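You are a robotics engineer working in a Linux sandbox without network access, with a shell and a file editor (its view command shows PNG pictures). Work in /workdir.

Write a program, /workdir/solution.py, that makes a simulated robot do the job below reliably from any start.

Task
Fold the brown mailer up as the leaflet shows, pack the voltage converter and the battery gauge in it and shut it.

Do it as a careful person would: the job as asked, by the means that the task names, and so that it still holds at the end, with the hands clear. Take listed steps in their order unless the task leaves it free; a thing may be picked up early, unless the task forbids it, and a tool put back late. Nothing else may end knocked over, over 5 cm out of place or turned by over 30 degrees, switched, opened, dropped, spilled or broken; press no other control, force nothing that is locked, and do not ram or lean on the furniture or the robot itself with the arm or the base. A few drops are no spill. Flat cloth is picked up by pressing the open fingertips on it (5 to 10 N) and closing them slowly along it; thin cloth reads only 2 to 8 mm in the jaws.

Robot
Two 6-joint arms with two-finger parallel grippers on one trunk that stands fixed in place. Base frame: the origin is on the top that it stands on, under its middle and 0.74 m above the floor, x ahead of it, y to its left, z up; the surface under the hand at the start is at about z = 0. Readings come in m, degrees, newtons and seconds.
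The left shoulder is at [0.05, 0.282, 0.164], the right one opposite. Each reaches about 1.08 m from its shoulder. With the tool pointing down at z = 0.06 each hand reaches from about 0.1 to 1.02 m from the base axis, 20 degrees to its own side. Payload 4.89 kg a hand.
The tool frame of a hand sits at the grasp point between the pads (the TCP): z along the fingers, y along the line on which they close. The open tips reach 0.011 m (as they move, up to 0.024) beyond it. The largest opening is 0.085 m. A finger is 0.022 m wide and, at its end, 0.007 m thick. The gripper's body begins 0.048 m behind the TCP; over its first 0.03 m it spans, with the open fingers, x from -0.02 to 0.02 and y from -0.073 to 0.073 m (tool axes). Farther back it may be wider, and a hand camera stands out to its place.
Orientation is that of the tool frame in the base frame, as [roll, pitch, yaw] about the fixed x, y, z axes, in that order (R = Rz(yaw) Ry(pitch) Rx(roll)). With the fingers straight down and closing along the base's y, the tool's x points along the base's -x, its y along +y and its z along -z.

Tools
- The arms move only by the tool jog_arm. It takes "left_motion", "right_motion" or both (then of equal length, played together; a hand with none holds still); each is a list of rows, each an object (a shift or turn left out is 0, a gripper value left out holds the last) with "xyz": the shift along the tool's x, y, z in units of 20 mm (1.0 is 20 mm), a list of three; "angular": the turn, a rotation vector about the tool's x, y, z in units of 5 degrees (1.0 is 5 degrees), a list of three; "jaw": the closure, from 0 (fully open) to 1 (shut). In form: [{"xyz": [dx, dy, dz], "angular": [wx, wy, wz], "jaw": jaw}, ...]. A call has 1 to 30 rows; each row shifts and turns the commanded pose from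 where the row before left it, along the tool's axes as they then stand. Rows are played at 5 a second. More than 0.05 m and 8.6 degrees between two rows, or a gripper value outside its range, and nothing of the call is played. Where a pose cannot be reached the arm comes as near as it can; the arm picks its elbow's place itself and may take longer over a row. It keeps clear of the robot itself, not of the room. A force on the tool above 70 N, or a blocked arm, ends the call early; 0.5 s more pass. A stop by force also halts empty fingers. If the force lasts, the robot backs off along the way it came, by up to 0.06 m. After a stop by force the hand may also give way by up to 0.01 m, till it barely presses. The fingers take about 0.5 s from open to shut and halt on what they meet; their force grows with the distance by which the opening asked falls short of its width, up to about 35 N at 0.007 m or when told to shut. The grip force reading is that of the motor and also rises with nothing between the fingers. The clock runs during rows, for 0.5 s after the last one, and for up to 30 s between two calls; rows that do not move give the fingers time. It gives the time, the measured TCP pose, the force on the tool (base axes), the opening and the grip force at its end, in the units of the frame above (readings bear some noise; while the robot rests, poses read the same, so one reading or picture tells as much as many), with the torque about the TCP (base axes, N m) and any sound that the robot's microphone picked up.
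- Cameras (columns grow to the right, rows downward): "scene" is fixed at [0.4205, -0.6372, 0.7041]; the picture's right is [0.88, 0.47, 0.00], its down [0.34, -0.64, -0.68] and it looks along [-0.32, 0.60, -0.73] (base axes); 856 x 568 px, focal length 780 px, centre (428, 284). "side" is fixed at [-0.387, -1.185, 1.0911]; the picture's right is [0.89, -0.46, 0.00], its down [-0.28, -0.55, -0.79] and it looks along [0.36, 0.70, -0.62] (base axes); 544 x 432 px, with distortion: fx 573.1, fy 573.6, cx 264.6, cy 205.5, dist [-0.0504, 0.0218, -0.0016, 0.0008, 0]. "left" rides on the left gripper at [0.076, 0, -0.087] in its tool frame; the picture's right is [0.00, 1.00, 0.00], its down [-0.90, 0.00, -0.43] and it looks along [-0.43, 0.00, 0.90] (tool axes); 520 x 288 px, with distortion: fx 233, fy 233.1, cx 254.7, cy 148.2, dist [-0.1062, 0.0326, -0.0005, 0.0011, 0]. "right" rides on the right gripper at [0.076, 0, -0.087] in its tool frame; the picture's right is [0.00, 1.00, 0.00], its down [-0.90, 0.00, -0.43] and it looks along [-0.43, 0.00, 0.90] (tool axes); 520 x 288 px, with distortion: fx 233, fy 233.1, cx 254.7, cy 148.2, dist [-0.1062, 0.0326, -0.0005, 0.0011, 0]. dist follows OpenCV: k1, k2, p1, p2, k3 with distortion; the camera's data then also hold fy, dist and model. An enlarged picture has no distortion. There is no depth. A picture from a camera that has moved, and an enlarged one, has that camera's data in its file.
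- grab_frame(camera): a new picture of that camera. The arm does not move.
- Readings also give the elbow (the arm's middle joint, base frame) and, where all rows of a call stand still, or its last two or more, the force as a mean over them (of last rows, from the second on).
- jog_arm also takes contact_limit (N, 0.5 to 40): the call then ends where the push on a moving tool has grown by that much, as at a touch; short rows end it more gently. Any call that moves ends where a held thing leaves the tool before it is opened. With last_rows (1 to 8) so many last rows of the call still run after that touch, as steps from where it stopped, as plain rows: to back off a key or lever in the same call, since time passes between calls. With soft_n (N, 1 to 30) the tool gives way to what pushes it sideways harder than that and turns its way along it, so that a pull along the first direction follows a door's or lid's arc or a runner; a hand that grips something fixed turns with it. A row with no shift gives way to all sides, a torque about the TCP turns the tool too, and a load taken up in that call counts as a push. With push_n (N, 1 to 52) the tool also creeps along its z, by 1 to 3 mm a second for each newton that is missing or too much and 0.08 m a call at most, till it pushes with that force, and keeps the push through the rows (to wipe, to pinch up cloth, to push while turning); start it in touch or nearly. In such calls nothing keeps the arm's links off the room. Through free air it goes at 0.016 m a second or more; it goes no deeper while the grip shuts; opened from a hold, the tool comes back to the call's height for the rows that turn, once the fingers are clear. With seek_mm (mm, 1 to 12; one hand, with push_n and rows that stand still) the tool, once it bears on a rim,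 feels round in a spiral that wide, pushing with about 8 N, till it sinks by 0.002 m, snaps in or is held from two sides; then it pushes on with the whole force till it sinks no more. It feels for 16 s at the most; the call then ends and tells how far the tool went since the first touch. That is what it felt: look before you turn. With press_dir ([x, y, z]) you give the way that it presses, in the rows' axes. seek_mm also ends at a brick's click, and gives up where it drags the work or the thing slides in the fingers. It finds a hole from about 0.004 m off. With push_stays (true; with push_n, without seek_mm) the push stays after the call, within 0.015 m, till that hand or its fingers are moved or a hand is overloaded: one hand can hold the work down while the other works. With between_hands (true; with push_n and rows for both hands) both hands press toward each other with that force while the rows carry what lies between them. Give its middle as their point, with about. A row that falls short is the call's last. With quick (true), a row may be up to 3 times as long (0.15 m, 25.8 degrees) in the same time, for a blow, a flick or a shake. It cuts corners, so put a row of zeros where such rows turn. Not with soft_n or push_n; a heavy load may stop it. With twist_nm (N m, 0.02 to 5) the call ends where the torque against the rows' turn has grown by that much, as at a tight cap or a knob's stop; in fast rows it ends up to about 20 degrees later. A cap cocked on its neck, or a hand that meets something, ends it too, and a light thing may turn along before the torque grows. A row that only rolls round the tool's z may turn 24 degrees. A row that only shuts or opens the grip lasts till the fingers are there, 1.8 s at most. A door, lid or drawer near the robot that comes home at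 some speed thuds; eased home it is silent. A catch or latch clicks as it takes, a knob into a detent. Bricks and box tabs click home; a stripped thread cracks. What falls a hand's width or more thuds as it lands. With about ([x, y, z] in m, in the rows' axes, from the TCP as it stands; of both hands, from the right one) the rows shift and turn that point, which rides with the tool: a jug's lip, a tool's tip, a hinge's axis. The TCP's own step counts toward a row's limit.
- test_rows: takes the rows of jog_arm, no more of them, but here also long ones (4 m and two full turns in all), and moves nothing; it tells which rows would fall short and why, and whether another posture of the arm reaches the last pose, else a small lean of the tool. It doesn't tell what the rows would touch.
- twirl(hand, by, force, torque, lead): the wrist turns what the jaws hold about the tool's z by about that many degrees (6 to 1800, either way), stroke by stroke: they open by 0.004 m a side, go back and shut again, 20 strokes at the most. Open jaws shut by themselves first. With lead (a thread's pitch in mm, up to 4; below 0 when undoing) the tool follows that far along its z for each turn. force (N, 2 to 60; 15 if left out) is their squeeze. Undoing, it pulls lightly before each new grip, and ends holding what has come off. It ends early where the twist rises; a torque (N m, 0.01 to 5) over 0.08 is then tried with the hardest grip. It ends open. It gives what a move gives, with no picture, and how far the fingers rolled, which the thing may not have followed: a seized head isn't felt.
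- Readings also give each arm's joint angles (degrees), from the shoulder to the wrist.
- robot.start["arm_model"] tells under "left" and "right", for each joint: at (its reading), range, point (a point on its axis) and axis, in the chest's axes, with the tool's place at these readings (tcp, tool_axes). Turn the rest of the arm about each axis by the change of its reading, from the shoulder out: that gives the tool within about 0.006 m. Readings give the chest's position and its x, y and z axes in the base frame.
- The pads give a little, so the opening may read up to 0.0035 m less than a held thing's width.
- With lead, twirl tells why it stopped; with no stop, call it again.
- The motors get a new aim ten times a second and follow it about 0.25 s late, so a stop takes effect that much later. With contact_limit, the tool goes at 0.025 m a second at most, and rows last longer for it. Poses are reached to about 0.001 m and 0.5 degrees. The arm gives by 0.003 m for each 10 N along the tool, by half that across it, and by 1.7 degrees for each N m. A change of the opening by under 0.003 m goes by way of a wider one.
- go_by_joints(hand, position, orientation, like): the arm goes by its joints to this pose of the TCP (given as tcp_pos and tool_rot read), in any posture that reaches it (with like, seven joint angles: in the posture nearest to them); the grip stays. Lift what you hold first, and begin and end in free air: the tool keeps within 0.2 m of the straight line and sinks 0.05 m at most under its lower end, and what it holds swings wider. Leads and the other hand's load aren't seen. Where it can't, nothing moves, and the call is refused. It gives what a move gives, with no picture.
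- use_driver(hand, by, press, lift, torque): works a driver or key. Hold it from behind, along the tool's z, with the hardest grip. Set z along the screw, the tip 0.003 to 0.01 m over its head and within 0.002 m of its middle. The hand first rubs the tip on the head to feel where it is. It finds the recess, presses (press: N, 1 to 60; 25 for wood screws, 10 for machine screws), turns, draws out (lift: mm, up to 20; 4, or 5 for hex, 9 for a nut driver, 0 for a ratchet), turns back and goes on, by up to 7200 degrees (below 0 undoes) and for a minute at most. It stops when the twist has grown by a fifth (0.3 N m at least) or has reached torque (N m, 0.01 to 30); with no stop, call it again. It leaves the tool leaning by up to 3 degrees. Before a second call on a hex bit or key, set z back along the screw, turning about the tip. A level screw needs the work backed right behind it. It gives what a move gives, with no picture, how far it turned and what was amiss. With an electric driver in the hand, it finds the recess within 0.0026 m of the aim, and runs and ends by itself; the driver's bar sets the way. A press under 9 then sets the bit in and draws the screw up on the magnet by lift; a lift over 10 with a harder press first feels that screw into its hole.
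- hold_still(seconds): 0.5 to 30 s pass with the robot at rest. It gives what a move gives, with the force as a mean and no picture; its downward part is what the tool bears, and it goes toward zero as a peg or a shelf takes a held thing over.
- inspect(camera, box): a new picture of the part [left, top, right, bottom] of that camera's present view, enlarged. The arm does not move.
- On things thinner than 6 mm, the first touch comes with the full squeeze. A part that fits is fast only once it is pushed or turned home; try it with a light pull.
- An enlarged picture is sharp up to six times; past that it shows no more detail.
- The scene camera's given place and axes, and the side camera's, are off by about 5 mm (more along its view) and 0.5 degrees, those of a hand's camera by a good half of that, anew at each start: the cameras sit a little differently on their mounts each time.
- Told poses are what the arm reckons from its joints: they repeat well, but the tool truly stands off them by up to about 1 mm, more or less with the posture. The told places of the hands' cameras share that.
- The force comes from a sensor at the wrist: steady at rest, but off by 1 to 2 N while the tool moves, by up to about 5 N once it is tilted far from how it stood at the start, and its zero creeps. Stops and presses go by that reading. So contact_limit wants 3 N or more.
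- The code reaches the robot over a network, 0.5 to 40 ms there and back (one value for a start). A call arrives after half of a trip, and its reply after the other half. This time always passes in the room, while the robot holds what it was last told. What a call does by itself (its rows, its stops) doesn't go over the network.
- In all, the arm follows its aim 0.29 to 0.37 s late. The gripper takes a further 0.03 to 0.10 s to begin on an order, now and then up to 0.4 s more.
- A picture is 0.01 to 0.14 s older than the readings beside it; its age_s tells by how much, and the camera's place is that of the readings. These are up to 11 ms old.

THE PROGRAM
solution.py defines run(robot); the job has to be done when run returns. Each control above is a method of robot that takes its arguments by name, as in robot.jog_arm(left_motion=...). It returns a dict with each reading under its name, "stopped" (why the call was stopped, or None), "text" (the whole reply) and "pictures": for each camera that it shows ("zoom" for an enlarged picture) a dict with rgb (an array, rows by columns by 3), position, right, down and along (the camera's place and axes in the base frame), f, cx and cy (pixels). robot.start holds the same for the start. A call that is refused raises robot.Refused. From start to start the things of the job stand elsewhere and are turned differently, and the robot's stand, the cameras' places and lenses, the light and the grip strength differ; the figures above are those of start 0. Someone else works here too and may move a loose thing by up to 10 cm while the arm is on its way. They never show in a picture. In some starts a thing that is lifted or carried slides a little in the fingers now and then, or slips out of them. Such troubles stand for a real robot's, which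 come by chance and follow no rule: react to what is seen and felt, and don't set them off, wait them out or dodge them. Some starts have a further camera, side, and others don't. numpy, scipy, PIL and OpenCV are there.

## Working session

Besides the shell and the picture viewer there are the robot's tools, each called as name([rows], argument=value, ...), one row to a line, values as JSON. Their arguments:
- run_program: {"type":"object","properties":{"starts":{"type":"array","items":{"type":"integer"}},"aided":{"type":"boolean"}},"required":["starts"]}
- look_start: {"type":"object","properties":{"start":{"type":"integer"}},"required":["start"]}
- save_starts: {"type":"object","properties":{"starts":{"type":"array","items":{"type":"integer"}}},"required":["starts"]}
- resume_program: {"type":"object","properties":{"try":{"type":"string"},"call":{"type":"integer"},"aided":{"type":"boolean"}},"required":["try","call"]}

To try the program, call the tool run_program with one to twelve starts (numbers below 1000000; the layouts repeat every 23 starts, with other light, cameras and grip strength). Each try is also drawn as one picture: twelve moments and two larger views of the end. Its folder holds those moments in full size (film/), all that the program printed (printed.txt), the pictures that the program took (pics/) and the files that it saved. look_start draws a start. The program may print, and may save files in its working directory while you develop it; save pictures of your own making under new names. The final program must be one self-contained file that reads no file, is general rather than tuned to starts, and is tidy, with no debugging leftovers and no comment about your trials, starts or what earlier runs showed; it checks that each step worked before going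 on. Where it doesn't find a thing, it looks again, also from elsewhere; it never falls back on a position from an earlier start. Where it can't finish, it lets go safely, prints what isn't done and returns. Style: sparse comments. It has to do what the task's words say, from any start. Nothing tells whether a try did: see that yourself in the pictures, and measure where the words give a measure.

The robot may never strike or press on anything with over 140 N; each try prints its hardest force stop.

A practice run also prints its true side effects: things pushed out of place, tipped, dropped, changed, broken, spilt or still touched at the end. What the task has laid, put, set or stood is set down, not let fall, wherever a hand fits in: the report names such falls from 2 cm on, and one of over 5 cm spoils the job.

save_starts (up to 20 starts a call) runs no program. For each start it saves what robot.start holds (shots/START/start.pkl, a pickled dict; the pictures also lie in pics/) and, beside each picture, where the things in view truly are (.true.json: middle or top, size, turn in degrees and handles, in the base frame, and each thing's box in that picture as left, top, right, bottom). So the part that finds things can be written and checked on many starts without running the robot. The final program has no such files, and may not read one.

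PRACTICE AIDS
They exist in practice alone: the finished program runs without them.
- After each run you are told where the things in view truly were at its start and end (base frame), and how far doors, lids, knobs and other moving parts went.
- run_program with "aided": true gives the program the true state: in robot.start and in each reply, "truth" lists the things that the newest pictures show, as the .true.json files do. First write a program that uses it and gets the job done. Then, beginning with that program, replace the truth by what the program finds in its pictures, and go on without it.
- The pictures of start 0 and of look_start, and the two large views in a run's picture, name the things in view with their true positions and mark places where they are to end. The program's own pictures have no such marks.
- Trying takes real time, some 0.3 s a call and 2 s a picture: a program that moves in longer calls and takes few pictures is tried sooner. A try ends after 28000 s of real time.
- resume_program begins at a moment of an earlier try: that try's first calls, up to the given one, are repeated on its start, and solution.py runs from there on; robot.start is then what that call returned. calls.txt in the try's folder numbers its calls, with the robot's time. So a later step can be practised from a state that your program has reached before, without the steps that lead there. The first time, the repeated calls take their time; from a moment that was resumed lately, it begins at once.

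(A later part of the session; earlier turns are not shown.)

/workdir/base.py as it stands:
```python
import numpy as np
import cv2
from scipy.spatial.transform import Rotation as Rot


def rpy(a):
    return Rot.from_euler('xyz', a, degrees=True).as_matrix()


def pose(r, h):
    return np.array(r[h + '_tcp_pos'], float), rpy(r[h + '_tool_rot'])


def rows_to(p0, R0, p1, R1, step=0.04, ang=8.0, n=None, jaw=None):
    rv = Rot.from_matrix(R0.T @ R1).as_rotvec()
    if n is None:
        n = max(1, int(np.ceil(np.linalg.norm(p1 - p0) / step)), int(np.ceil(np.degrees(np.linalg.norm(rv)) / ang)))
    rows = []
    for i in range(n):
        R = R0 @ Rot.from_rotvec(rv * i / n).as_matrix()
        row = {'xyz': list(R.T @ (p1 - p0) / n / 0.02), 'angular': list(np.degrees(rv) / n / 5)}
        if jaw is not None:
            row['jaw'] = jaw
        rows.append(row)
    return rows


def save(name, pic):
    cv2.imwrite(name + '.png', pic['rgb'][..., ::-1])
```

View /workdir/v.png

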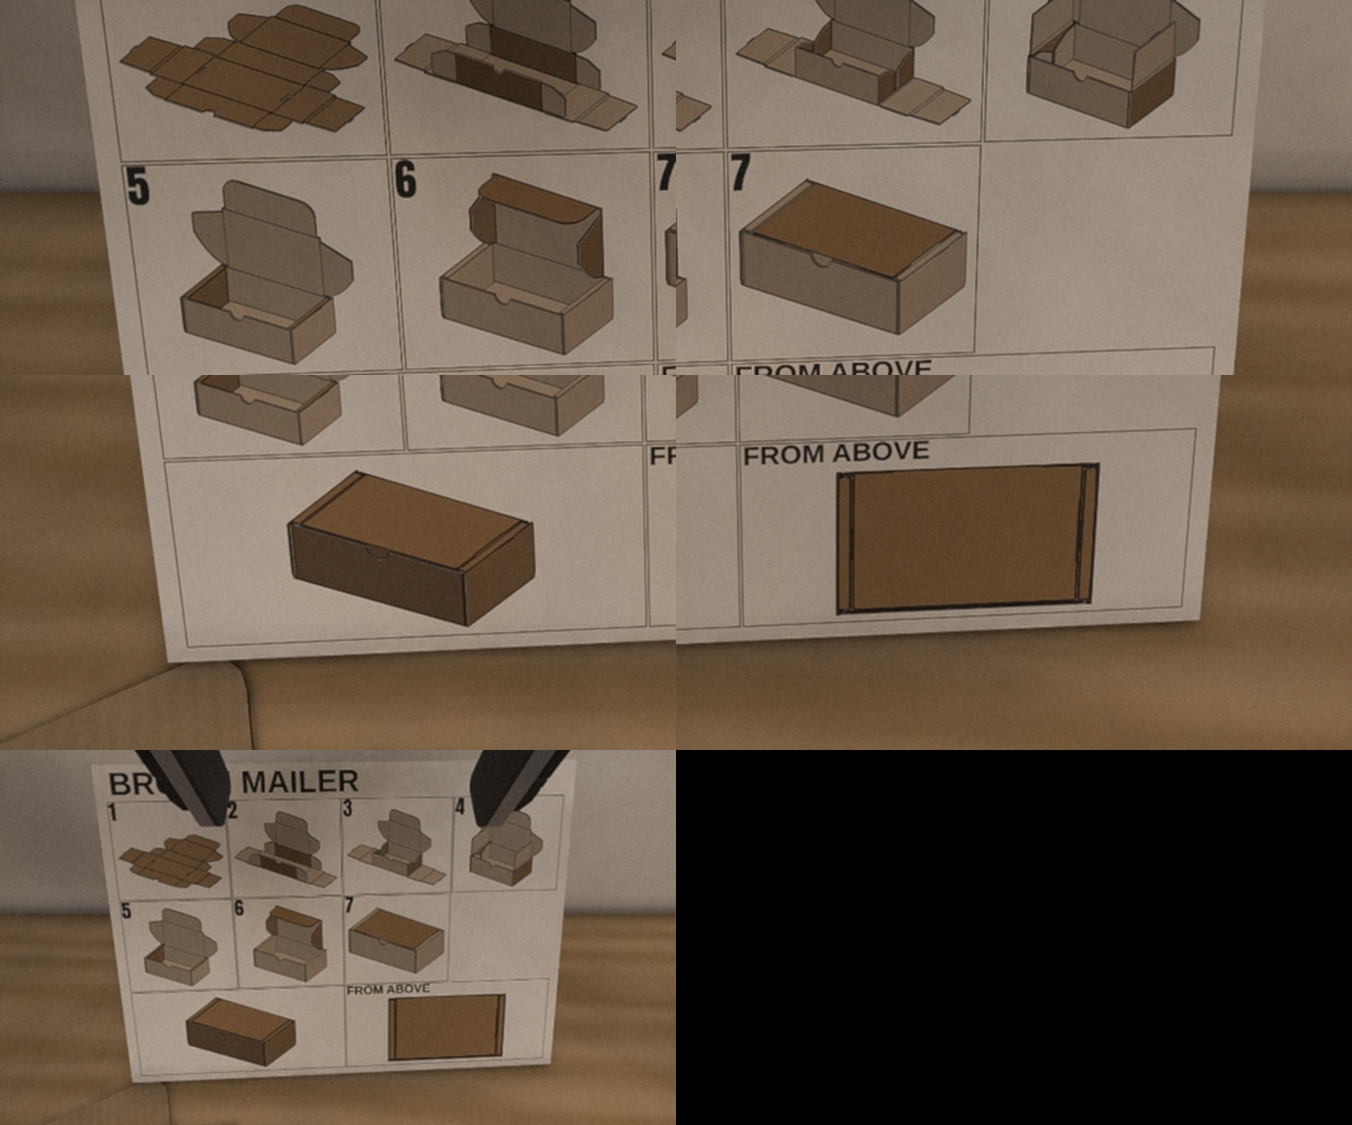

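```bash
cd /workdir; cat > geo.py <<'E'
import json,glob,numpy as np,collections
acc=collections.defaultdict(list)
for s in range(23):
    for f in glob.glob(f'shots/{s}/pics/*.true.json'):
        t=json.load(open(f))['things']
        m=[x for x in t if x['name']=='brown mailer'][0]
        c=np.array(m['centre'][:2]);a=np.radians(m['yaw'])
        R=np.array([[np.cos(a),np.sin(a)],[-np.sin(a),np.cos(a)]])
        for x in t:
            if 'pivot' in x:
                acc[x['name']].append(np.r_[R@(np.array(x['centre'][:2])-c),R@(np.array(x['pivot'][:2])-c),R@np.array(x['axis'][:2]),R@(np.array(x.get('handles',[[np.nan]*3])[0][:2])-c),x['shut_open']])
            elif 'inside' in x['name']: acc['inside'].append(R@(np.array(x['top'][:2])-c))
np.set_printoptions(precision=4,suppress=True,linewidth=150)
for k,v in sorted(acc.items()): print(k,len(v),np.mean(v,0))
E
python3 geo.py
cat base.py > solution.py; cat >> solution.py <<'E'
import pickle
def run(robot):
    r = robot.start
    p, R = pose(r, 'right')
    r = robot.jog_arm(right_motion=rows_to(p, R, np.array([0.35, -0.3, 0.33]), rpy([180,0,180])))
    p, R = pose(r, 'left')
    R1 = Rot.from_euler('y', 25.5, degrees=True).as_matrix() @ rpy([180,0,180])
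    r = robot.jog_arm(left_motion=rows_to(p, R, np.array([0.45, 0.25, 0.36]), R))
    p, R = pose(r, 'left')
    r = robot.jog_arm(left_motion=rows_to(p, R, np.array([0.28, 0.16, 0.33]), R1))
    print(r['text'])
    r = robot.hold_still(seconds=1)
    out=[]
    out.append(robot.grab_frame(camera='left')['pictures']['left'])
    for u in range(3):
        for v in range(3):
            z = robot.inspect(camera='left', box=[130+u*90,30+v*60,230+u*90,30+v*60+70])
            out.append(z['pictures']['zoom'])
    z = robot.inspect(camera='scene', box=[420,100,740,340])
    out.append(z['pictures']['zoom'])
    pickle.dump(out, open('z.pkl','wb'))
    print([t for t in z.get('truth') if 'pivot' in t])
E
```

```text
brown mailer back wall 8 [ 0.0005  0.0813  0.0003  0.051   1.      0.0007     nan     nan 90.      0.    ]
brown mailer front wall 48 [ 0.0001 -0.0807  0.0002 -0.0516 -0.9992 -0.0017     nan     nan 90.      0.    ]
brown mailer left back ear 12 [-0.1075  0.0795 -0.0847  0.082  -0.0025  0.9988 -0.1243  0.0759 90.      0.    ]
brown mailer left front ear 44 [-0.1072 -0.0797 -0.0847 -0.0819 -0.001   0.9995 -0.1242 -0.0759 90.      0.    ]
brown mailer left inner wall 36 [-0.1826 -0.0002 -0.1541 -0.0001 -0.0008  0.9992 -0.204  -0.0001 90.      0.    ]
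brown mailer left lid wing 20 [-0.0984  0.1608 -0.0768  0.1588 -0.001   0.9995 -0.1189  0.1708 90.      0.    ]
brown mailer left outer wall 28 [-0.1177 -0.0003 -0.0881 -0.0002 -0.0023  0.9999     nan     nan 90.      0.    ]
brown mailer left wall top 36 [-0.1509 -0.0002 -0.147  -0.0003 -0.0008  0.9992     nan     nan 90.      0.    ]
brown mailer lid 16 [ 0.0005  0.1601  0.0002  0.1101  1.0004 -0.0003     nan     nan 90.      0.    ]
brown mailer right back ear 12 [ 0.1074  0.0792  0.0851  0.0813  0.0027 -1.0004  0.1244  0.0752 90.      0.    ]
brown mailer right front ear 40 [ 0.1079 -0.0793  0.0852 -0.0816  0.003  -0.9991  0.1248 -0.0752 90.      0.    ]
brown mailer right inner wall 24 [ 0.1828  0.0001  0.1541  0.0002  0.0024 -1.0002  0.2042  0.0001 90.      0.    ]
brown mailer right lid wing 16 [ 0.099   0.16    0.0771  0.1586 -0.0003 -1.0004  0.1195  0.1701 90.      0.    ]
brown mailer right outer wall 20 [ 0.1179 -0.0001  0.0883 -0.0002  0.0016 -0.9988     nan     nan 90.      0.    ]
brown mailer right wall top 16 [ 0.1509  0.0001  0.1472 -0.      0.0031 -0.9994     nan     nan 90.      0.    ]
brown mailer tuck flap 16 [ 0.0003  0.2361  0.0003  0.2099  1.0004 -0.0003  0.0005  0.2541 90.      0.    ]
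inside 92 [-0.     0.004]
```

run_program(starts=[0], aided=true)

```text
start 0: the program ran to its end; ended at 7 s after 15 calls; force stops 0; side effects: none; picture: runs/004_start0/film.png
truly, at the start (base frame, m): brown mailer middle [0.148, 0.132, 0.002], turned -64.0 degrees; voltage converter middle [0.207, -0.283, 0.012], turned 102.0 degrees; brown mailer inside top [0.151, 0.133, 0.003], turned -64.0 degrees; battery gauge middle [0.107, -0.103, 0.009], turned 23.0 degrees; mailer leaflet middle [0.51, 0.003, 0.133], turned -88.0 degrees; brown mailer tuck flap middle [0.36, 0.235, 0.002], turned to -0.0 degrees (shut 90.0, open 0.0); brown mailer lid middle [0.292, 0.202, 0.002], turned to -0.0 degrees (shut 90.0, open 0.0); brown mailer right lid wing middle [0.335, 0.113, 0.002], turned to 0.0 degrees (shut 90.0, open 0.0); brown mailer left lid wing middle [0.249, 0.29, 0.002], turned to 0.0 degrees (shut 90.0, open 0.0); brown mailer back wall middle [0.221, 0.167, 0.002], turned to -0.0 degrees (shut 90.0, open 0.0); brown mailer right back ear middle [0.266, 0.07, 0.002], turned to 0.0 degrees (shut 90.0, open 0.0); brown mailer left back ear middle [0.172, 0.263, 0.002], turned to 0.0 degrees (shut 90.0, open 0.0); brown mailer right inner wall middle [0.228, -0.033, 0.002], turned to -0.0 degrees (shut 90.0, open 0.0)
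truly, at the end (base frame, m): brown mailer middle [0.148, 0.132, 0.002], turned -64.0 degrees; voltage converter middle [0.207, -0.283, 0.012], turned 102.0 degrees; brown mailer inside top [0.151, 0.133, 0.003], turned -64.0 degrees; battery gauge middle [0.107, -0.103, 0.009], turned 23.0 degrees; brown mailer lid middle [0.292, 0.202, 0.002], turned to -0.0 degrees (shut 90.0, open 0.0); brown mailer back wall middle [0.221, 0.167, 0.002], turned to -0.0 degrees (shut 90.0, open 0.0); brown mailer right lid wing middle [0.335, 0.113, 0.002], turned to 0.0 degrees (shut 90.0, open 0.0); brown mailer right back ear middle [0.266, 0.07, 0.002], turned to 0.0 degrees (shut 90.0, open 0.0); brown mailer tuck flap middle [0.36, 0.235, 0.002], turned to -0.0 degrees (shut 90.0, open 0.0); brown mailer left lid wing middle [0.249, 0.29, 0.002], turned to 0.0 degrees (shut 90.0, open 0.0); brown mailer left back ear middle [0.172, 0.263, 0.002], turned to 0.0 degrees (shut 90.0, open 0.0); brown mailer right outer wall middle [0.199, 0.026, 0.002], turned to -0.0 degrees (shut 90.0, open 0.0); mailer leaflet middle [0.51, 0.003, 0.133], turned -88.0 degrees; brown mailer right wall top middle [0.214, -0.004, 0.002], turned to -0.0 degrees (shut 90.0, open 0.0); blue parts tray middle [0.168, -0.264, 0.006], turned -81.0 degrees; brown mailer right inner wall middle [0.228, -0.033, 0.002], turned to -0.0 degrees (shut 90.0, open 0.0)
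truly, parts that move: brown mailer tuck flap turns from 90 (shut) to 0 (open) degrees: -0 at the start, -0 to -0 on the way, -0 at the end; brown mailer lid turns from 90 (shut) to 0 (open) degrees: -0 at the start, -0 to -0 on the way, -0 at the end; brown mailer right lid wing turns from 90 (shut) to 0 (open) degrees: 0 at the start, 0 to 0 on the way, 0 at the end; brown mailer left lid wing turns from 90 (shut) to 0 (open) degrees: 0 at the start, 0 to 0 on the way, 0 at the end; brown mailer back wall turns from 90 (shut) to 0 (open) degrees: -0 at the start, -0 to -0 on the way, -0 at the end; brown mailer right back ear turns from 90 (shut) to 0 (open) degrees: 0 at the start, 0 to 0 on the way, 0 at the end; brown mailer left back ear turns from 90 (shut) to 0 (open) degrees: 0 at the start, 0 to 0 on the way, 0 at the end; brown mailer right inner wall turns from 90 (shut) to 0 (open) degrees: -0 at the start, -0 to -0 on the way, -0 at the end
[179.9, -0.1, 180.0]
right_force: [0.2, 0.2, 0.0]
right_torque: [-0.03, 0.01, 0.01]
right_opening: 0.0851
right_gripper_force: 0.0
right_joint angles: [-2.8, -29.0, 0.0, 113.6, 84.6, 89.9, -2.9]
right_elbow: [-0.1461, -0.4031, 0.5357]
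left joints allow a turn about the tool's z of: [190.0, -150.0]
chest position: [0.0001, 0.0001, 0.1639]
chest axes: [[1.0, 0.0, 0.0], [0.0, 1.0, 0.0], [0.0, 0.0, 1.0]]
[{'name': 'brown mailer lid', 'centre': [0.292, 0.202, 0.002], 'moves': 'turns', 'axis': [0.44, -0.9, 0.0], 'pivot': [0.247, 0.18, 0.002], 'now': -0.0, 'shut_open': [90.0, 0.0]}, {'name': 'brown mailer back wall', 'centre': [0.221, 0.167, 0.002], 'moves': 'turns', 'axis': [0.44, -0.9, 0.0], 'pivot': [0.194, 0.154, 0.002], 'now': -0.0, 'shut_open': [90.0, 0.0]}, {'name': 'brown mailer right lid wing', 'centre': [0.335, 0.113, 0.002], 'handles': [[0.353, 0.099, 0.002]], 'moves': 'turns', 'axis': [-0.9, -0.44, 0.0], 'pivot': [0.324, 0.132, 0.002], 'now': 0.0, 'shut_open': [90.0, 0.0]}, {'name': 'brown mailer right back ear', 'centre': [0.266, 0.07, 0.002], 'handles': [[0.27, 0.053, 0.002]], 'moves': 'turns', 'axis': [-0.9, -0.44, 0.0], 'pivot': [0.258, 0.091, 0.002], 'now': 0.0, 'shut_open': [90.0, 0.0]}, {'name': 'brown mailer tuck flap', 'centre': [0.36, 0.235, 0.002], 'handles': [[0.377, 0.243, 0.002]], 'moves': 'turns', 'axis': [0.44, -0.9, 0.0], 'pivot': [0.337, 0.224, 0.002], 'now': -0.0, 'shut_open': [90.0, 0.0]}, {'name': 'brown mailer left lid wing', 'centre': [0.249, 0.29, 0.002], 'handles': [[0.249, 0.313, 0.002]], 'moves': 'turns', 'axis': [0.9, 0.44, 0.0], 'pivot': [0.257, 0.27, 0.002], 'now': 0.0, 'shut_open': [90.0, 0.0]}, {'name': 'brown mailer left back ear', 'centre': [0.172, 0.263, 0.002], 'handles': [[0.162, 0.277, 0.002]], 'moves': 'turns', 'axis': [0.9, 0.44, 0.0], 'pivot': [0.184, 0.244, 0.002], 'now': 0.0, 'shut_open': [90.0, 0.0]}, {'name': 'brown mailer right outer wall', 'centre': [0.199, 0.026, 0.002], 'moves': 'turns', 'axis': [-0.9, -0.44, 0.0], 'pivot': [0.186, 0.052, 0.002], 'now':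 -0.0, 'shut_open': [90.0, 0.0]}, {'name': 'brown mailer right wall top', 'centre': [0.214, -0.004, 0.002], 'moves': 'turns', 'axis': [-0.9, -0.44, 0.0], 'pivot': [0.212, -0.001, 0.002], 'now': -0.0, 'shut_open': [90.0, 0.0]}, {'name': 'brown mailer right inner wall', 'centre': [0.228, -0.033, 0.002], 'handles': [[0.237, -0.052, 0.002]], 'moves': 'turns', 'axis': [-0.9, -0.44, 0.0], 'pivot': [0.215, -0.007, 0.002], 'now': -0.0, 'shut_open': [90.0, 0.0]}]
```

```bash
cd /workdir; cat > ortho.py <<'E'
import pickle,numpy as np,cv2
out=pickle.load(open('runs/004_start0/z.pkl','rb'))
c=np.array([0.148,0.132]);a=np.radians(-64.2)
ex=np.array([np.cos(a),np.sin(a)]);ey=np.array([-ex[1],ex[0]])
S=2500
U,V=np.meshgrid(np.arange(-0.23,0.23,1/S),np.arange(0.28,-0.13,-1/S))
P=np.dstack([c[0]+U*ex[0]+V*ey[0],c[1]+U*ex[1]+V*ey[1],U*0+0.003])
acc=np.zeros(U.shape+(3,));w=np.zeros(U.shape)
for pic in out[1:10]:
    d=P-pic['position']
    z=d@pic['along'];x=d@pic['right']/z*pic['f']+pic['cx'];y=d@pic['down']/z*pic['f']+pic['cy']
    H,W=pic['rgb'].shape[:2]
    im=cv2.remap(pic['rgb'],x.astype('f4'),y.astype('f4'),cv2.INTER_LINEAR)
    m=np.clip(np.minimum(np.minimum(x,W-1-x),np.minimum(y,H-1-y)),0,30)
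    acc+=im*m[...,None];w+=m
im=np.clip(acc/(w[...,None]+1e-9)*1.5,0,255).astype('u1').copy()
for u in np.arange(-0.2,0.21,0.05):
    for v in np.arange(-0.1,0.27,0.05):
        q=(int((u+0.23)*S),int((0.28-v)*S));cv2.drawMarker(im,q,(0,0,255),0,8)
cv2.imwrite('v.png',im[...,::-1])
cv2.imwrite('v2.png',out[0]['rgb'][...,::-1])
E
python3 ortho.py
```

```text
(no output)
```

View /workdir/v.png

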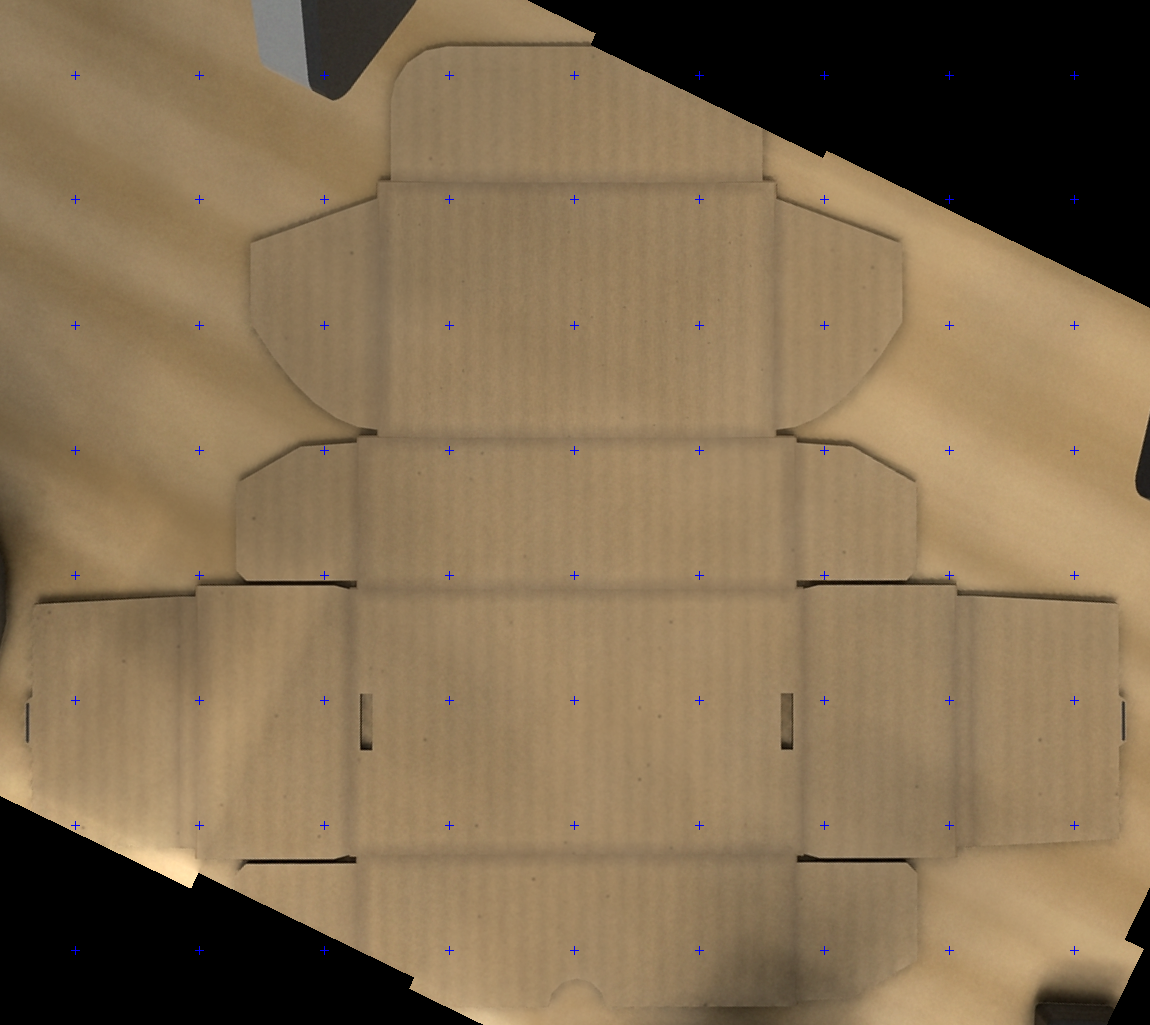

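View /workdir/v2.png

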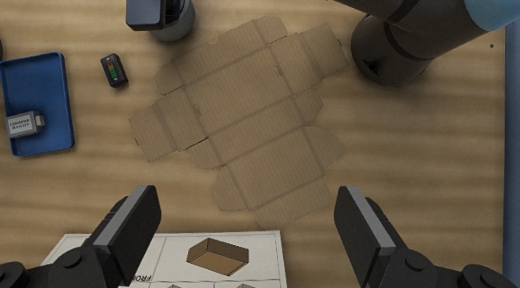

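```bash
cd /workdir; cat > lay.py <<'E'
import pickle,numpy as np,cv2,json
S=300
def proj(pic,P):
    d=P-pic['position'];z=d@pic['along'];x=d@pic['right']/z;y=d@pic['down']/z
    if 'dist' in pic:
        k1,k2,p1,p2,k3=pic['dist'];r=x*x+y*y;g=1+k1*r+k2*r*r
        x,y=x*g,y*g
    return x*pic['f']+pic['cx'],y*pic.get('fy',pic['f'])+pic['cy']
tiles=[]
for s in range(23):
    d=pickle.load(open(f'shots/{s}/start.pkl','rb'))
    Y,X=np.meshgrid(np.arange(0.55,-0.55,-1/S),np.arange(0.55,-0.35,-1/S))
    P=np.dstack([X,Y,X*0])
    pic=d['pictures']['scene']
    x,y=proj(pic,P)
    im=cv2.remap(pic['rgb'],x.astype('f4'),y.astype('f4'),cv2.INTER_LINEAR)[...,::-1].copy()
    q=lambda x,y:(int((0.55-y)*S),int((0.55-x)*S))
    for x in (0,0.1,0.2,0.3,0.4): cv2.line(im,q(x,0.55),q(x,0.5),(0,0,255));cv2.line(im,q(x,-0.55),q(x,-0.5),(0,0,255));cv2.line(im,q(x,0.01),q(x,-0.01),(0,0,255))
    t=json.load(open(f'shots/{s}/pics/000_scene.true.json'))['things']
    m=t[0];c=np.array(m['centre'][:2]);a=np.radians(m['yaw']);ex=np.array([np.cos(a),np.sin(a)]);ey=np.array([-ex[1],ex[0]])
    h=[(0,-.11),(.131,-.11),(.131,-.052),(.212,-.048),(.212,.048),(.131,.052),(.131,.11),(.08,.11),(.127,.155),(.127,.187),(.072,.21),(.072,.263),(0,.263)]
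    pl=h+[(-u,v) for u,v in h[::-1]]
    cv2.polylines(im,[np.array([q(*(c+u*ex+v*ey)) for u,v in pl])],True,(0,255,0))
    for b in [(0.06,0.42),(0.06,-0.42)]: cv2.circle(im,q(*b),int(0.075*S),(255,255,0))
    cv2.circle(im,q(0,0),int(0.04*S),(255,255,0))
    for o in t:
        if o['name'] in('voltage converter','battery gauge'): cv2.circle(im,q(*o['centre'][:2]),int(0.035*S),(255,0,255))
    cv2.putText(im,str(s),(5,20),0,0.7,(255,255,255),2)
    tiles.append(im)
tiles+= [tiles[0]*0]*2
cv2.imwrite('v.png',np.vstack([np.hstack(tiles[i*5:i*5+5]) for i in range(5)]))
E
python3 lay.py
```

```text
(no output)
```

View /workdir/v.png

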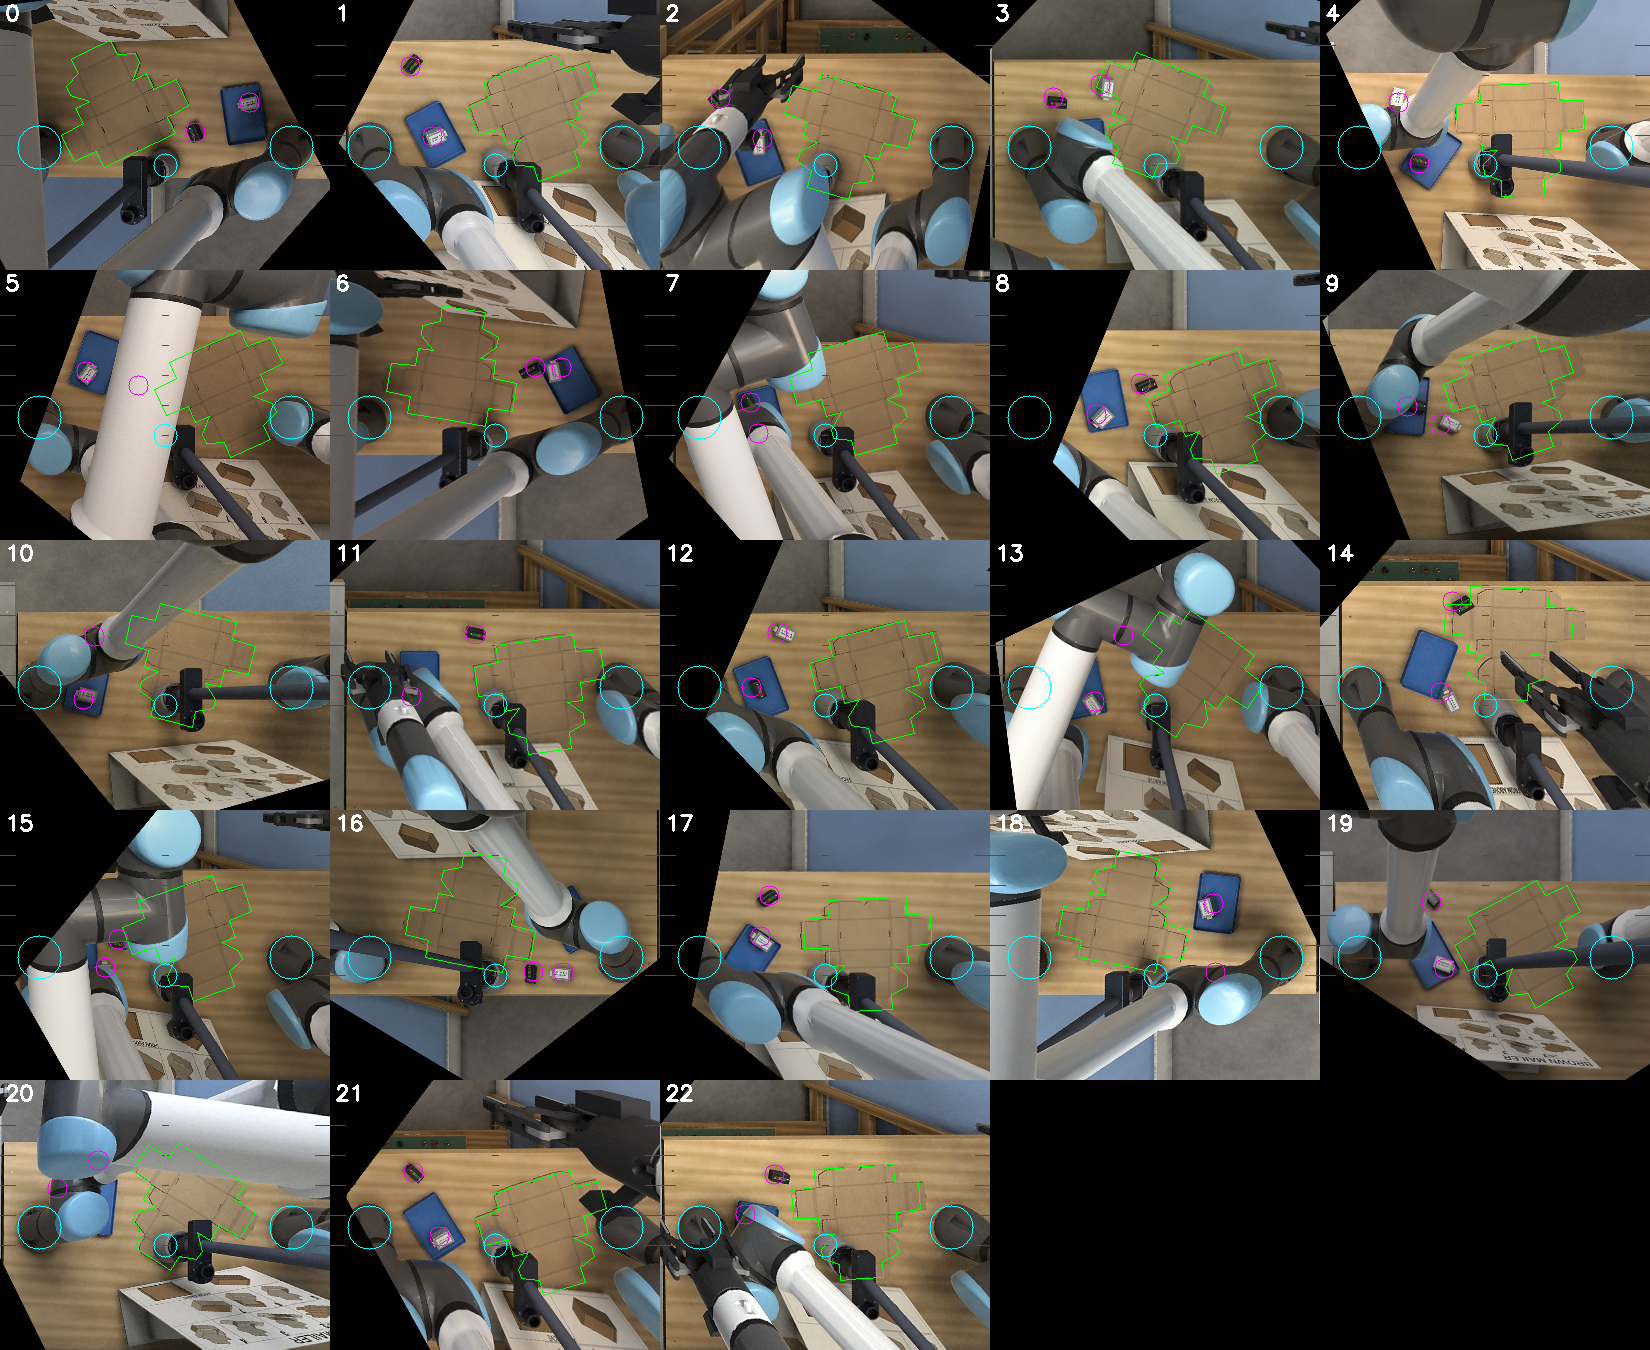

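```bash
cd /workdir; cat > dev.py <<'E'
import numpy as np
import cv2, pickle, time
from scipy.spatial.transform import Rotation as Rot
np.set_printoptions(precision=4, suppress=True, linewidth=160)
HANDS = ('left', 'right')
A = lambda *a: np.array(a, float)

def rpy(a):
    return Rot.from_euler('xyz', a, degrees=True).as_matrix()
def rot(axis, deg):
    axis = np.array(axis, float)
    return Rot.from_rotvec(axis / np.linalg.norm(axis) * np.radians(deg)).as_matrix()
def Rz(d): return rot([0, 0, 1], d)
DOWN = rpy([180, 0, 180])
def tip_len(jaw):
    return 0.011 + 0.0132 * (1 - (1 - jaw) ** 2)

def between(a, b, step=0.04, ang=8.0, n=None):
    (p0, R0), (p1, R1) = a[:2], b[:2]
    rv = Rot.from_matrix(R0.T @ R1).as_rotvec()
    if n is None:
        n = max(1, int(np.ceil(np.linalg.norm(p1 - p0) / step)), int(np.ceil(np.degrees(np.linalg.norm(rv)) / ang)))
    return [(p0 + (p1 - p0) * i / n, R0 @ Rot.from_rotvec(rv * i / n).as_matrix()) for i in range(1, n + 1)]

class Bot:
    def __init__(s, robot):
        s.robot = robot; s.r = robot.start; s.truth = robot.start.get('truth', [])
        s.cmd = {h: s.pose(h) for h in HANDS}
        s.jaw = {h: None for h in HANDS}
        s.t0 = time.time()
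    def pose(s, h):
        return np.array(s.r[h + '_tcp_pos'], float), rpy(s.r[h + '_tool_rot'])
    def force(s, h): return np.array(s.r[h + '_force'])
    def play(s, paths, jaw={}, **kw):
        n = max(len(p) for p in paths.values())
        for k in range(0, n, 30):
            args = {}
            for h, path in paths.items():
                path = (list(path) + [path[-1]] * (n - len(path)))[k:k + 30]
                p, R = s.cmd[h]; rows = []
                for q in path:
                    row = {'xyz': (R.T @ (q[0] - p) / 0.02).tolist(), 'angular': (np.degrees(Rot.from_matrix(R.T @ q[1]).as_rotvec()) / 5).tolist()}
                    if len(q) > 2: row['jaw'] = q[2]
                    elif h in jaw: row['jaw'] = jaw[h]
                    rows.append(row); p, R = q[:2]
                s.cmd[h] = (p, R); args[h + '_motion'] = rows
            s.r = s.robot.jog_arm(**args, **kw)
            s.truth = s.r.get('truth', s.truth)
            if s.r['stopped']:
                print('  stopped:', s.r['stopped'])
                for h in paths: s.cmd[h] = s.pose(h)
                return False
        extra = [l for l in s.r['text'].split('\n') if not l.startswith(('time', 'left_', 'right_', 'chest', 'left joints', 'right joints'))]
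        if extra: print('  ', extra)
        return True
    def go(s, h, *poses, step=0.04, ang=8.0, jaw=None, **kw):
        path = []; a = s.cmd[h]
        for b in poses:
            path += between(a, b, step, ang); a = b
        return s.play({h: path}, {} if jaw is None else {h: jaw}, **kw)
    def wait(s, t=0.5):
        s.r = s.robot.hold_still(seconds=t)
    def show(s, tag, hs=HANDS):
        print(tag, 't=%.1f' % s.r['time'], *[f"{h[0]}: p{s.pose(h)[0]} e{(s.pose(h)[0]-s.cmd[h][0])*1000} F{s.force(h)} o{s.r[h+'_opening']}" for h in hs])
    def look(s, cam='scene', box=None):
        r = s.robot.grab_frame(camera=cam) if box is None else s.robot.inspect(camera=cam, box=box)
        s.truth = r.get('truth', s.truth)
        return list(r['pictures'].values())[0]
    def thing(s, name):
        return next((t for t in s.truth if t['name'] == name), None)
    def frame(s):
        m = s.thing('brown mailer')
        return Frame(A(*m['centre'][:2], 0), m['yaw'])
    def angles(s, tag=''):
        m = s.thing('brown mailer')
        print(tag, m['centre'], m['yaw'], m['tilt'], {''.join(w[0] for w in t['name'][13:].split()) + ('' if 'top' not in t['name'] else ''): t['now'] for t in s.truth if 'now' in t and 'mailer' in t['name']})

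class Frame:
    def __init__(s, c, yaw): s.c, s.yaw, s.R = np.array(c, float), yaw, Rz(yaw)
    def p(s, u, v, z): return s.c + s.R @ A(u, v, z)
    def d(s, u, v, z): return s.R @ A(u, v, z)
    def inv(s, p): return s.R.T @ (p - s.c)
E
cat dev.py > solution.py; cat >> solution.py <<'E'
def run(robot):
    b = Bot(robot); b.angles('start')
    F = b.frame()
    R = Rz(F.yaw - 90) @ DOWN
    b.go('right', (F.p(0, -0.02, 0.25), R), (F.p(0, -0.02, 0.035), R)); b.show('above', ['right'])
    b.go('right', (F.p(0, -0.02, 0.005), R), step=0.002, contact_limit=4); b.show('touch', ['right'])
    b.wait(1); b.show('wait', ['right'])
    p = b.cmd['right'][0]
    b.go('right', (p, R), (p,R), (p,R)); b.show('zero', ['right'])
    b.go('right', (p - A(0,0,0.002), R)); b.wait(1); b.show('-2', ['right'])
    b.go('right', b.cmd['right'], b.cmd['right'], b.cmd['right']); b.show('zero', ['right'])
    z = b.cmd['right'][0][2]
    for i in range(3):
        p, R = b.cmd['right']
        b.go('right', (p + A(0.035, 0.0, 0), Rz(5.3) @ R), step=0.005); b.show('drag', ['right'])
        b.look(); b.angles()
    p, R = b.cmd['right']
    b.go('right', (p + A(0, 0.0, 0.1), R)); b.show('up', ['right'])
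    b.look(); b.angles()
    print(time.time() - b.t0)
E
```

```text
(no output)
```

run_program(starts=[2], aided=true)

```text
start 2: the program ran to its end; ended at 22 s after 15 calls; force stops 0; side effects: none; picture: runs/005_start2/film.png
truly, at the start (base frame, m): brown mailer middle [0.159, -0.083, 0.002], turned 74.0 degrees; voltage converter middle [0.089, 0.209, 0.012], turned 3.0 degrees; brown mailer inside top [0.155, -0.082, 0.003], turned 74.0 degrees; battery gauge middle [0.221, 0.349, 0.009], turned 39.0 degrees; brass thumb nut middle [0.115, 0.962, 0.11], turned 90.0 degrees; motor end cover middle [0.115, 1.0, 0.092], turned 90.0 degrees; burnt brushplate middle [0.1, 0.81, 0.008], turned 102.0 degrees; brass thumb nut middle [0.115, 1.038, 0.11], turned 90.0 degrees; brown mailer right front ear middle [0.265, -0.001, 0.002], turned to -0.0 degrees (shut 90.0, open 0.0); brown mailer front wall middle [0.237, -0.105, 0.002], turned to 0.0 degrees (shut 90.0, open 0.0)
truly, at the end (base frame, m): brown mailer middle [0.214, -0.09, 0.002], turned 80.0 degrees; voltage converter middle [0.089, 0.209, 0.012], turned 3.0 degrees; brown mailer inside top [0.21, -0.089, 0.003], turned 80.0 degrees; battery gauge middle [0.221, 0.349, 0.009], turned 39.0 degrees; brown mailer front wall middle [0.294, -0.103, 0.002], turned to 0.0 degrees (shut 90.0, open 0.0); brown mailer right front ear middle [0.311, 0.003, 0.002], turned to 0.1 degrees (shut 90.0, open 0.0); brown mailer left front ear middle [0.275, -0.209, 0.002], turned to 0.3 degrees (shut 90.0, open 0.0); brown mailer right outer wall middle [0.234, 0.027, 0.002], turned to 0.0 degrees (shut 90.0, open 0.0); brown mailer left outer wall middle [0.194, -0.206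, 0.002], turned to 0.0 degrees (shut 90.0, open 0.0); brown mailer back wall middle [0.134, -0.076, 0.002], turned to -0.0 degrees (shut 90.0, open 0.0); brown mailer right wall top middle [0.24, 0.059, 0.002], turned to -0.0 degrees (shut 90.0, open 0.0); brown mailer right back ear middle [0.154, 0.03, 0.002], turned to 0.0 degrees (shut 90.0, open 0.0); brown mailer left wall top middle [0.189, -0.238, 0.002], turned to -0.0 degrees (shut 90.0, open 0.0); brown mailer right inner wall middle [0.245, 0.09, 0.002], turned to -0.0 degrees (shut 90.0, open 0.0); brown mailer left back ear middle [0.118, -0.182, 0.002], turned to 0.0 degrees (shut 90.0, open 0.0); brown mailer left inner wall middle [0.183, -0.27, 0.002], turned to -0.0 degrees (shut 90.0, open 0.0)
truly, parts that move: brown mailer right front ear turns from 90 (shut) to 0 (open) degrees: -0 at the start, -0 to 0.1 on the way, 0.1 at the end; brown mailer front wall turns from 90 (shut) to 0 (open) degrees: 0 at the start, 0 to 0.3 on the way, 0 at the end; brown mailer back wall turns from 90 (shut) to 0 (open) degrees: 0 at the start, 0 to 0 on the way, -0 at the end; brown mailer left outer wall turns from 90 (shut) to 0 (open) degrees: 0 at the start, 0 to 0.1 on the way, 0 at the end; brown mailer right outer wall turns from 90 (shut) to 0 (open) degrees: -0 at the start, -0 to 0.1 on the way, 0 at the end; brown mailer left front ear turns from 90 (shut) to 0 (open) degrees: 0 at the start, 0 to 0.3 on the way, 0.3 at the end; brown mailer left back ear turns from 90 (shut) to 0 (open) degrees: 0 at the start, 0 to 0 on the way, 0 at the end; brown mailer right back ear turns from 90 (shut) to 0 (open) degrees: -0 at the start, -0 to -0 on the way, 0 at the end
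start [0.159, -0.083, 0.002] 74.0 0 {'rfe': -0.0, 'fw': 0.0}
above t=3.9 r: p[ 0.1783 -0.0889  0.0355] e[ 0.0748 -0.3873  0.5   ] F[-0.3 -0.8  0.3] o0.0852
  stopped: stopped in row 13 (right hand): the force on the tool changed by as much as was asked; the commanded pose now lies on the row's line, as far along as the tool got
touch t=7.0 r: p[ 0.1783 -0.089   0.0139] e[0. 0. 0.] F[-0.2 -0.6  1.2] o0.0852
wait t=8.6 r: p[ 0.1783 -0.089   0.0139] e[0. 0. 0.] F[-0.1 -0.6  1.3] o0.0852
zero t=9.8 r: p[ 0.1782 -0.089   0.0139] e[-0.1  0.   0. ] F[-0.1 -0.4  1.3] o0.0852
-2 t=12.2 r: p[ 0.1783 -0.0889  0.0137] e[0.  0.1 1.8] F[-1.1 -1.4  6. ] o0.0856
zero t=13.5 r: p[ 0.1783 -0.0889  0.0137] e[0.  0.1 1.8] F[-1.1 -1.3  6.2] o0.0856
drag t=15.8 r: p[ 0.2127 -0.0885  0.0136] e[-0.6  0.5  1.7] F[-3.1  0.2  7.7] o0.0856
 [0.174, -0.085, 0.002] 76.0 0 {'fw': 0.3, 'rfe': 0.0, 'row': 0.1, 'lfe': 0.0, 'bw': -0.0, 'low': 0.1, 'rwt': -0.0, 'rbe': 0.0, 'lwt': -0.0, 'lbe': 0.0, 'riw': -0.0, 'liw': -0.0}
drag t=18.1 r: p[ 0.248  -0.0888  0.0139] e[-0.3  0.2  2. ] F[-3.2  0.2  8.6] o0.0856
 [0.19, -0.087, 0.002] 77.0 0 {'fw': 0.0, 'rfe': 0.1, 'lfe': 0.3, 'row': 0.1, 'bw': -0.0, 'low': 0.0, 'rwt': -0.0, 'rbe': 0.0, 'lwt': -0.0, 'lbe': 0.0, 'riw': -0.0, 'liw': -0.0}
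drag t=20.4 r: p[ 0.2829 -0.0884  0.0138] e[-0.4  0.6  1.9] F[-3.8  0.3  8.8] o0.0856
 [0.214, -0.09, 0.002] 80.0 0 {'fw': 0.0, 'rfe': 0.1, 'lfe': 0.3, 'row': 0.0, 'low': 0.0, 'bw': -0.0, 'rwt': -0.0, 'rbe': 0.0, 'lwt': -0.0, 'riw': -0.0, 'lbe': 0.0, 'liw': -0.0}
up t=21.7 r: p[ 0.283  -0.0887  0.1118] e[-0.3  0.3 -0.1] F[-0.6 -0.6 -0.8] o0.0852
 [0.214, -0.09, 0.002] 80.0 0 {'fw': 0.0, 'rfe': 0.1, 'lfe': 0.3, 'row': 0.0, 'low': 0.0, 'bw': -0.0, 'rwt': -0.0, 'rbe': 0.0, 'lwt': -0.0, 'riw': -0.0, 'lbe': 0.0, 'liw': -0.0}
26.73956060409546
```

```bash
cd /workdir; cat $(ls -d runs/* | tail -1)/printed.txt | head -12
```

```text
start [0.159, -0.083, 0.002] 74.0 0 {'rfe': -0.0, 'fw': 0.0}
above t=3.9 r: p[ 0.1783 -0.0889  0.0355] e[ 0.0748 -0.3873  0.5   ] F[-0.3 -0.8  0.3] o0.0852
  stopped: stopped in row 13 (right hand): the force on the tool changed by as much as was asked; the commanded pose now lies on the row's line, as far along as the tool got
touch t=7.0 r: p[ 0.1783 -0.089   0.0139] e[0. 0. 0.] F[-0.2 -0.6  1.2] o0.0852
wait t=8.6 r: p[ 0.1783 -0.089   0.0139] e[0. 0. 0.] F[-0.1 -0.6  1.3] o0.0852
zero t=9.8 r: p[ 0.1782 -0.089   0.0139] e[-0.1  0.   0. ] F[-0.1 -0.4  1.3] o0.0852
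-2 t=12.2 r: p[ 0.1783 -0.0889  0.0137] e[0.  0.1 1.8] F[-1.1 -1.4  6. ] o0.0856
zero t=13.5 r: p[ 0.1783 -0.0889  0.0137] e[0.  0.1 1.8] F[-1.1 -1.3  6.2] o0.0856
drag t=15.8 r: p[ 0.2127 -0.0885  0.0136] e[-0.6  0.5  1.7] F[-3.1  0.2  7.7] o0.0856
 [0.174, -0.085, 0.002] 76.0 0 {'fw': 0.3, 'rfe': 0.0, 'row': 0.1, 'lfe': 0.0, 'bw': -0.0, 'low': 0.1, 'rwt': -0.0, 'rbe': 0.0, 'lwt': -0.0, 'lbe': 0.0, 'riw': -0.0, 'liw': -0.0}
drag t=18.1 r: p[ 0.248  -0.0888  0.0139] e[-0.3  0.2  2. ] F[-3.2  0.2  8.6] o0.0856
 [0.19, -0.087, 0.002] 77.0 0 {'fw': 0.0, 'rfe': 0.1, 'lfe': 0.3, 'row': 0.1, 'bw': -0.0, 'low': 0.0, 'rwt': -0.0, 'rbe': 0.0, 'lwt': -0.0, 'lbe': 0.0, 'riw': -0.0, 'liw': -0.0}
```

```bash
cd /workdir; cat dev.py > solution.py; cat >> solution.py <<'E'
def run(robot):
    b = Bot(robot)
    # left camera looks along -y
    Rl = rot([1,0,0], -90) @ Rz(90) @ DOWN
    Rl = rot([1,0,0], 25.5) @ Rl
    print(Rl)
    b.go('left', (A(0.55, 0.2, 0.3), Rl)); b.show('l')
    out = []
    for yaw, jaw in ((0, 1), (90, 1), (90, 0.5), (90, 0)):
        b.go('right', (A(0.55, -0.2, 0.25), Rz(yaw) @ DOWN), jaw=jaw); b.wait(1.0); b.show('r', ['right'])
        pic = b.look('left')
        d = b.pose('right')[0] + A(0, 0, 0.05) - pic['position']
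        x = d @ pic['right'] / (d @ pic['along']) * pic['f'] + pic['cx']; y = d @ pic['down'] / (d @ pic['along']) * pic['f'] + pic['cy']
        out.append((b.pose('right'), b.look('left', [int(x-75), int(y-52), int(x+75), int(y+42)]), b.look('left', [int(x-40), int(y), int(x+40), int(y+42)])))
    pickle.dump(out, open('z.pkl', 'wb'))
E
python3 - <<'E'
exec(open('/workdir/dev.py').read())
for a in (25.5,-25.5):
  for z in (90,-90):
    R=rot([1,0,0],-90+a)@Rz(z)@DOWN
    print(a,z,R@A(-.43,0,.9),R@A(.076,0,-.087), R@A(-.9,0,-.43))
E
```

```text
25.5 90 [ 0.     -0.6272 -0.7756] [-0.      0.0458  0.1061] [ 0.      0.7756 -0.6272]
25.5 -90 [ 0.     -0.9974  0.0007] [-0.      0.1112 -0.0311] [0.     0.0007 0.9974]
-25.5 90 [ 0.     -0.9974 -0.0007] [-0.      0.1112  0.0311] [ 0.      0.0007 -0.9974]
-25.5 -90 [ 0.     -0.6272  0.7756] [-0.      0.0458 -0.1061] [0.     0.7756 0.6272]
```

```bash
cd /workdir; python3 - <<'E'
s=open('solution.py').read()
s=s.replace("""    Rl = rot([1,0,0], -90) @ Rz(90) @ DOWN
    Rl = rot([1,0,0], 25.5) @ Rl
    print(Rl)
""","""    Rl = rot([1,0,0], -64.5) @ Rz(-90) @ DOWN
""").replace("A(0.55, 0.2, 0.3)","A(0.55, 0.1, 0.31)")
open('solution.py','w').write(s)
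E
```

```text
(no output)
```

run_program(starts=[17])

```text
start 17: the program ran to its end; ended at 17 s after 21 calls; force stops 0; side effects: none; picture: runs/006_start17/film.png
truly, at the start (base frame, m): brown mailer middle [0.144, -0.143, 0.002], turned 92.0 degrees; voltage converter middle [0.128, 0.215, 0.012], turned 54.0 degrees; brown mailer inside top [0.14, -0.143, 0.003], turned 92.0 degrees; battery gauge middle [0.265, 0.185, 0.009], turned -56.0 degrees
truly, at the end (base frame, m): brown mailer middle [0.144, -0.143, 0.002], turned 92.0 degrees; voltage converter middle [0.128, 0.215, 0.012], turned 54.0 degrees; brown mailer inside top [0.14, -0.143, 0.003], turned 92.0 degrees; battery gauge middle [0.265, 0.185, 0.009], turned -56.0 degrees; brown mailer left front ear middle [0.226, -0.248, 0.002], turned to -0.0 degrees (shut 90.0, open 0.0); brown mailer front wall middle [0.224, -0.141, 0.002], turned to 0.0 degrees (shut 90.0, open 0.0); brown mailer right front ear middle [0.22, -0.034, 0.002], turned to 0.0 degrees (shut 90.0, open 0.0)
truly, parts that move: brown mailer left front ear turns from 90 (shut) to 0 (open) degrees: -0 at the start, -0 to -0 on the way, -0 at the end; brown mailer front wall turns from 90 (shut) to 0 (open) degrees: 0 at the start, 0 to 0 on the way, 0 at the end; brown mailer right front ear turns from 90 (shut) to 0 (open) degrees: 0 at the start, 0 to 0 on the way, 0 at the end
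l t=3.5 l: p[0.5499 0.1001 0.3097] e[-0.1  0.1 -0.3] F[ 0.1 -1.2 -0.6] o0.0851 r: p[ 0.6565 -0.362   0.3216] e[0. 0. 0.] F[ 0.   0.1 -0.4] o0.0851
r t=6.9 r: p[ 0.5495 -0.1999  0.2501] e[-0.5  0.1  0.1] F[-0.1  0.  -0.8] o0.0
r t=11.5 r: p[ 0.5494 -0.1998  0.2498] e[-0.6  0.2 -0.2] F[0.5 0.3 0.2] o0.0
r t=14.1 r: p[ 0.5494 -0.1999  0.2497] e[-0.6  0.1 -0.3] F[ 0.4 -0.1 -0.1] o0.0422
r t=16.6 r: p[ 0.5494 -0.1999  0.2495] e[-0.6  0.1 -0.5] F[ 0.7 -0.1 -0.1] o0.0848
```

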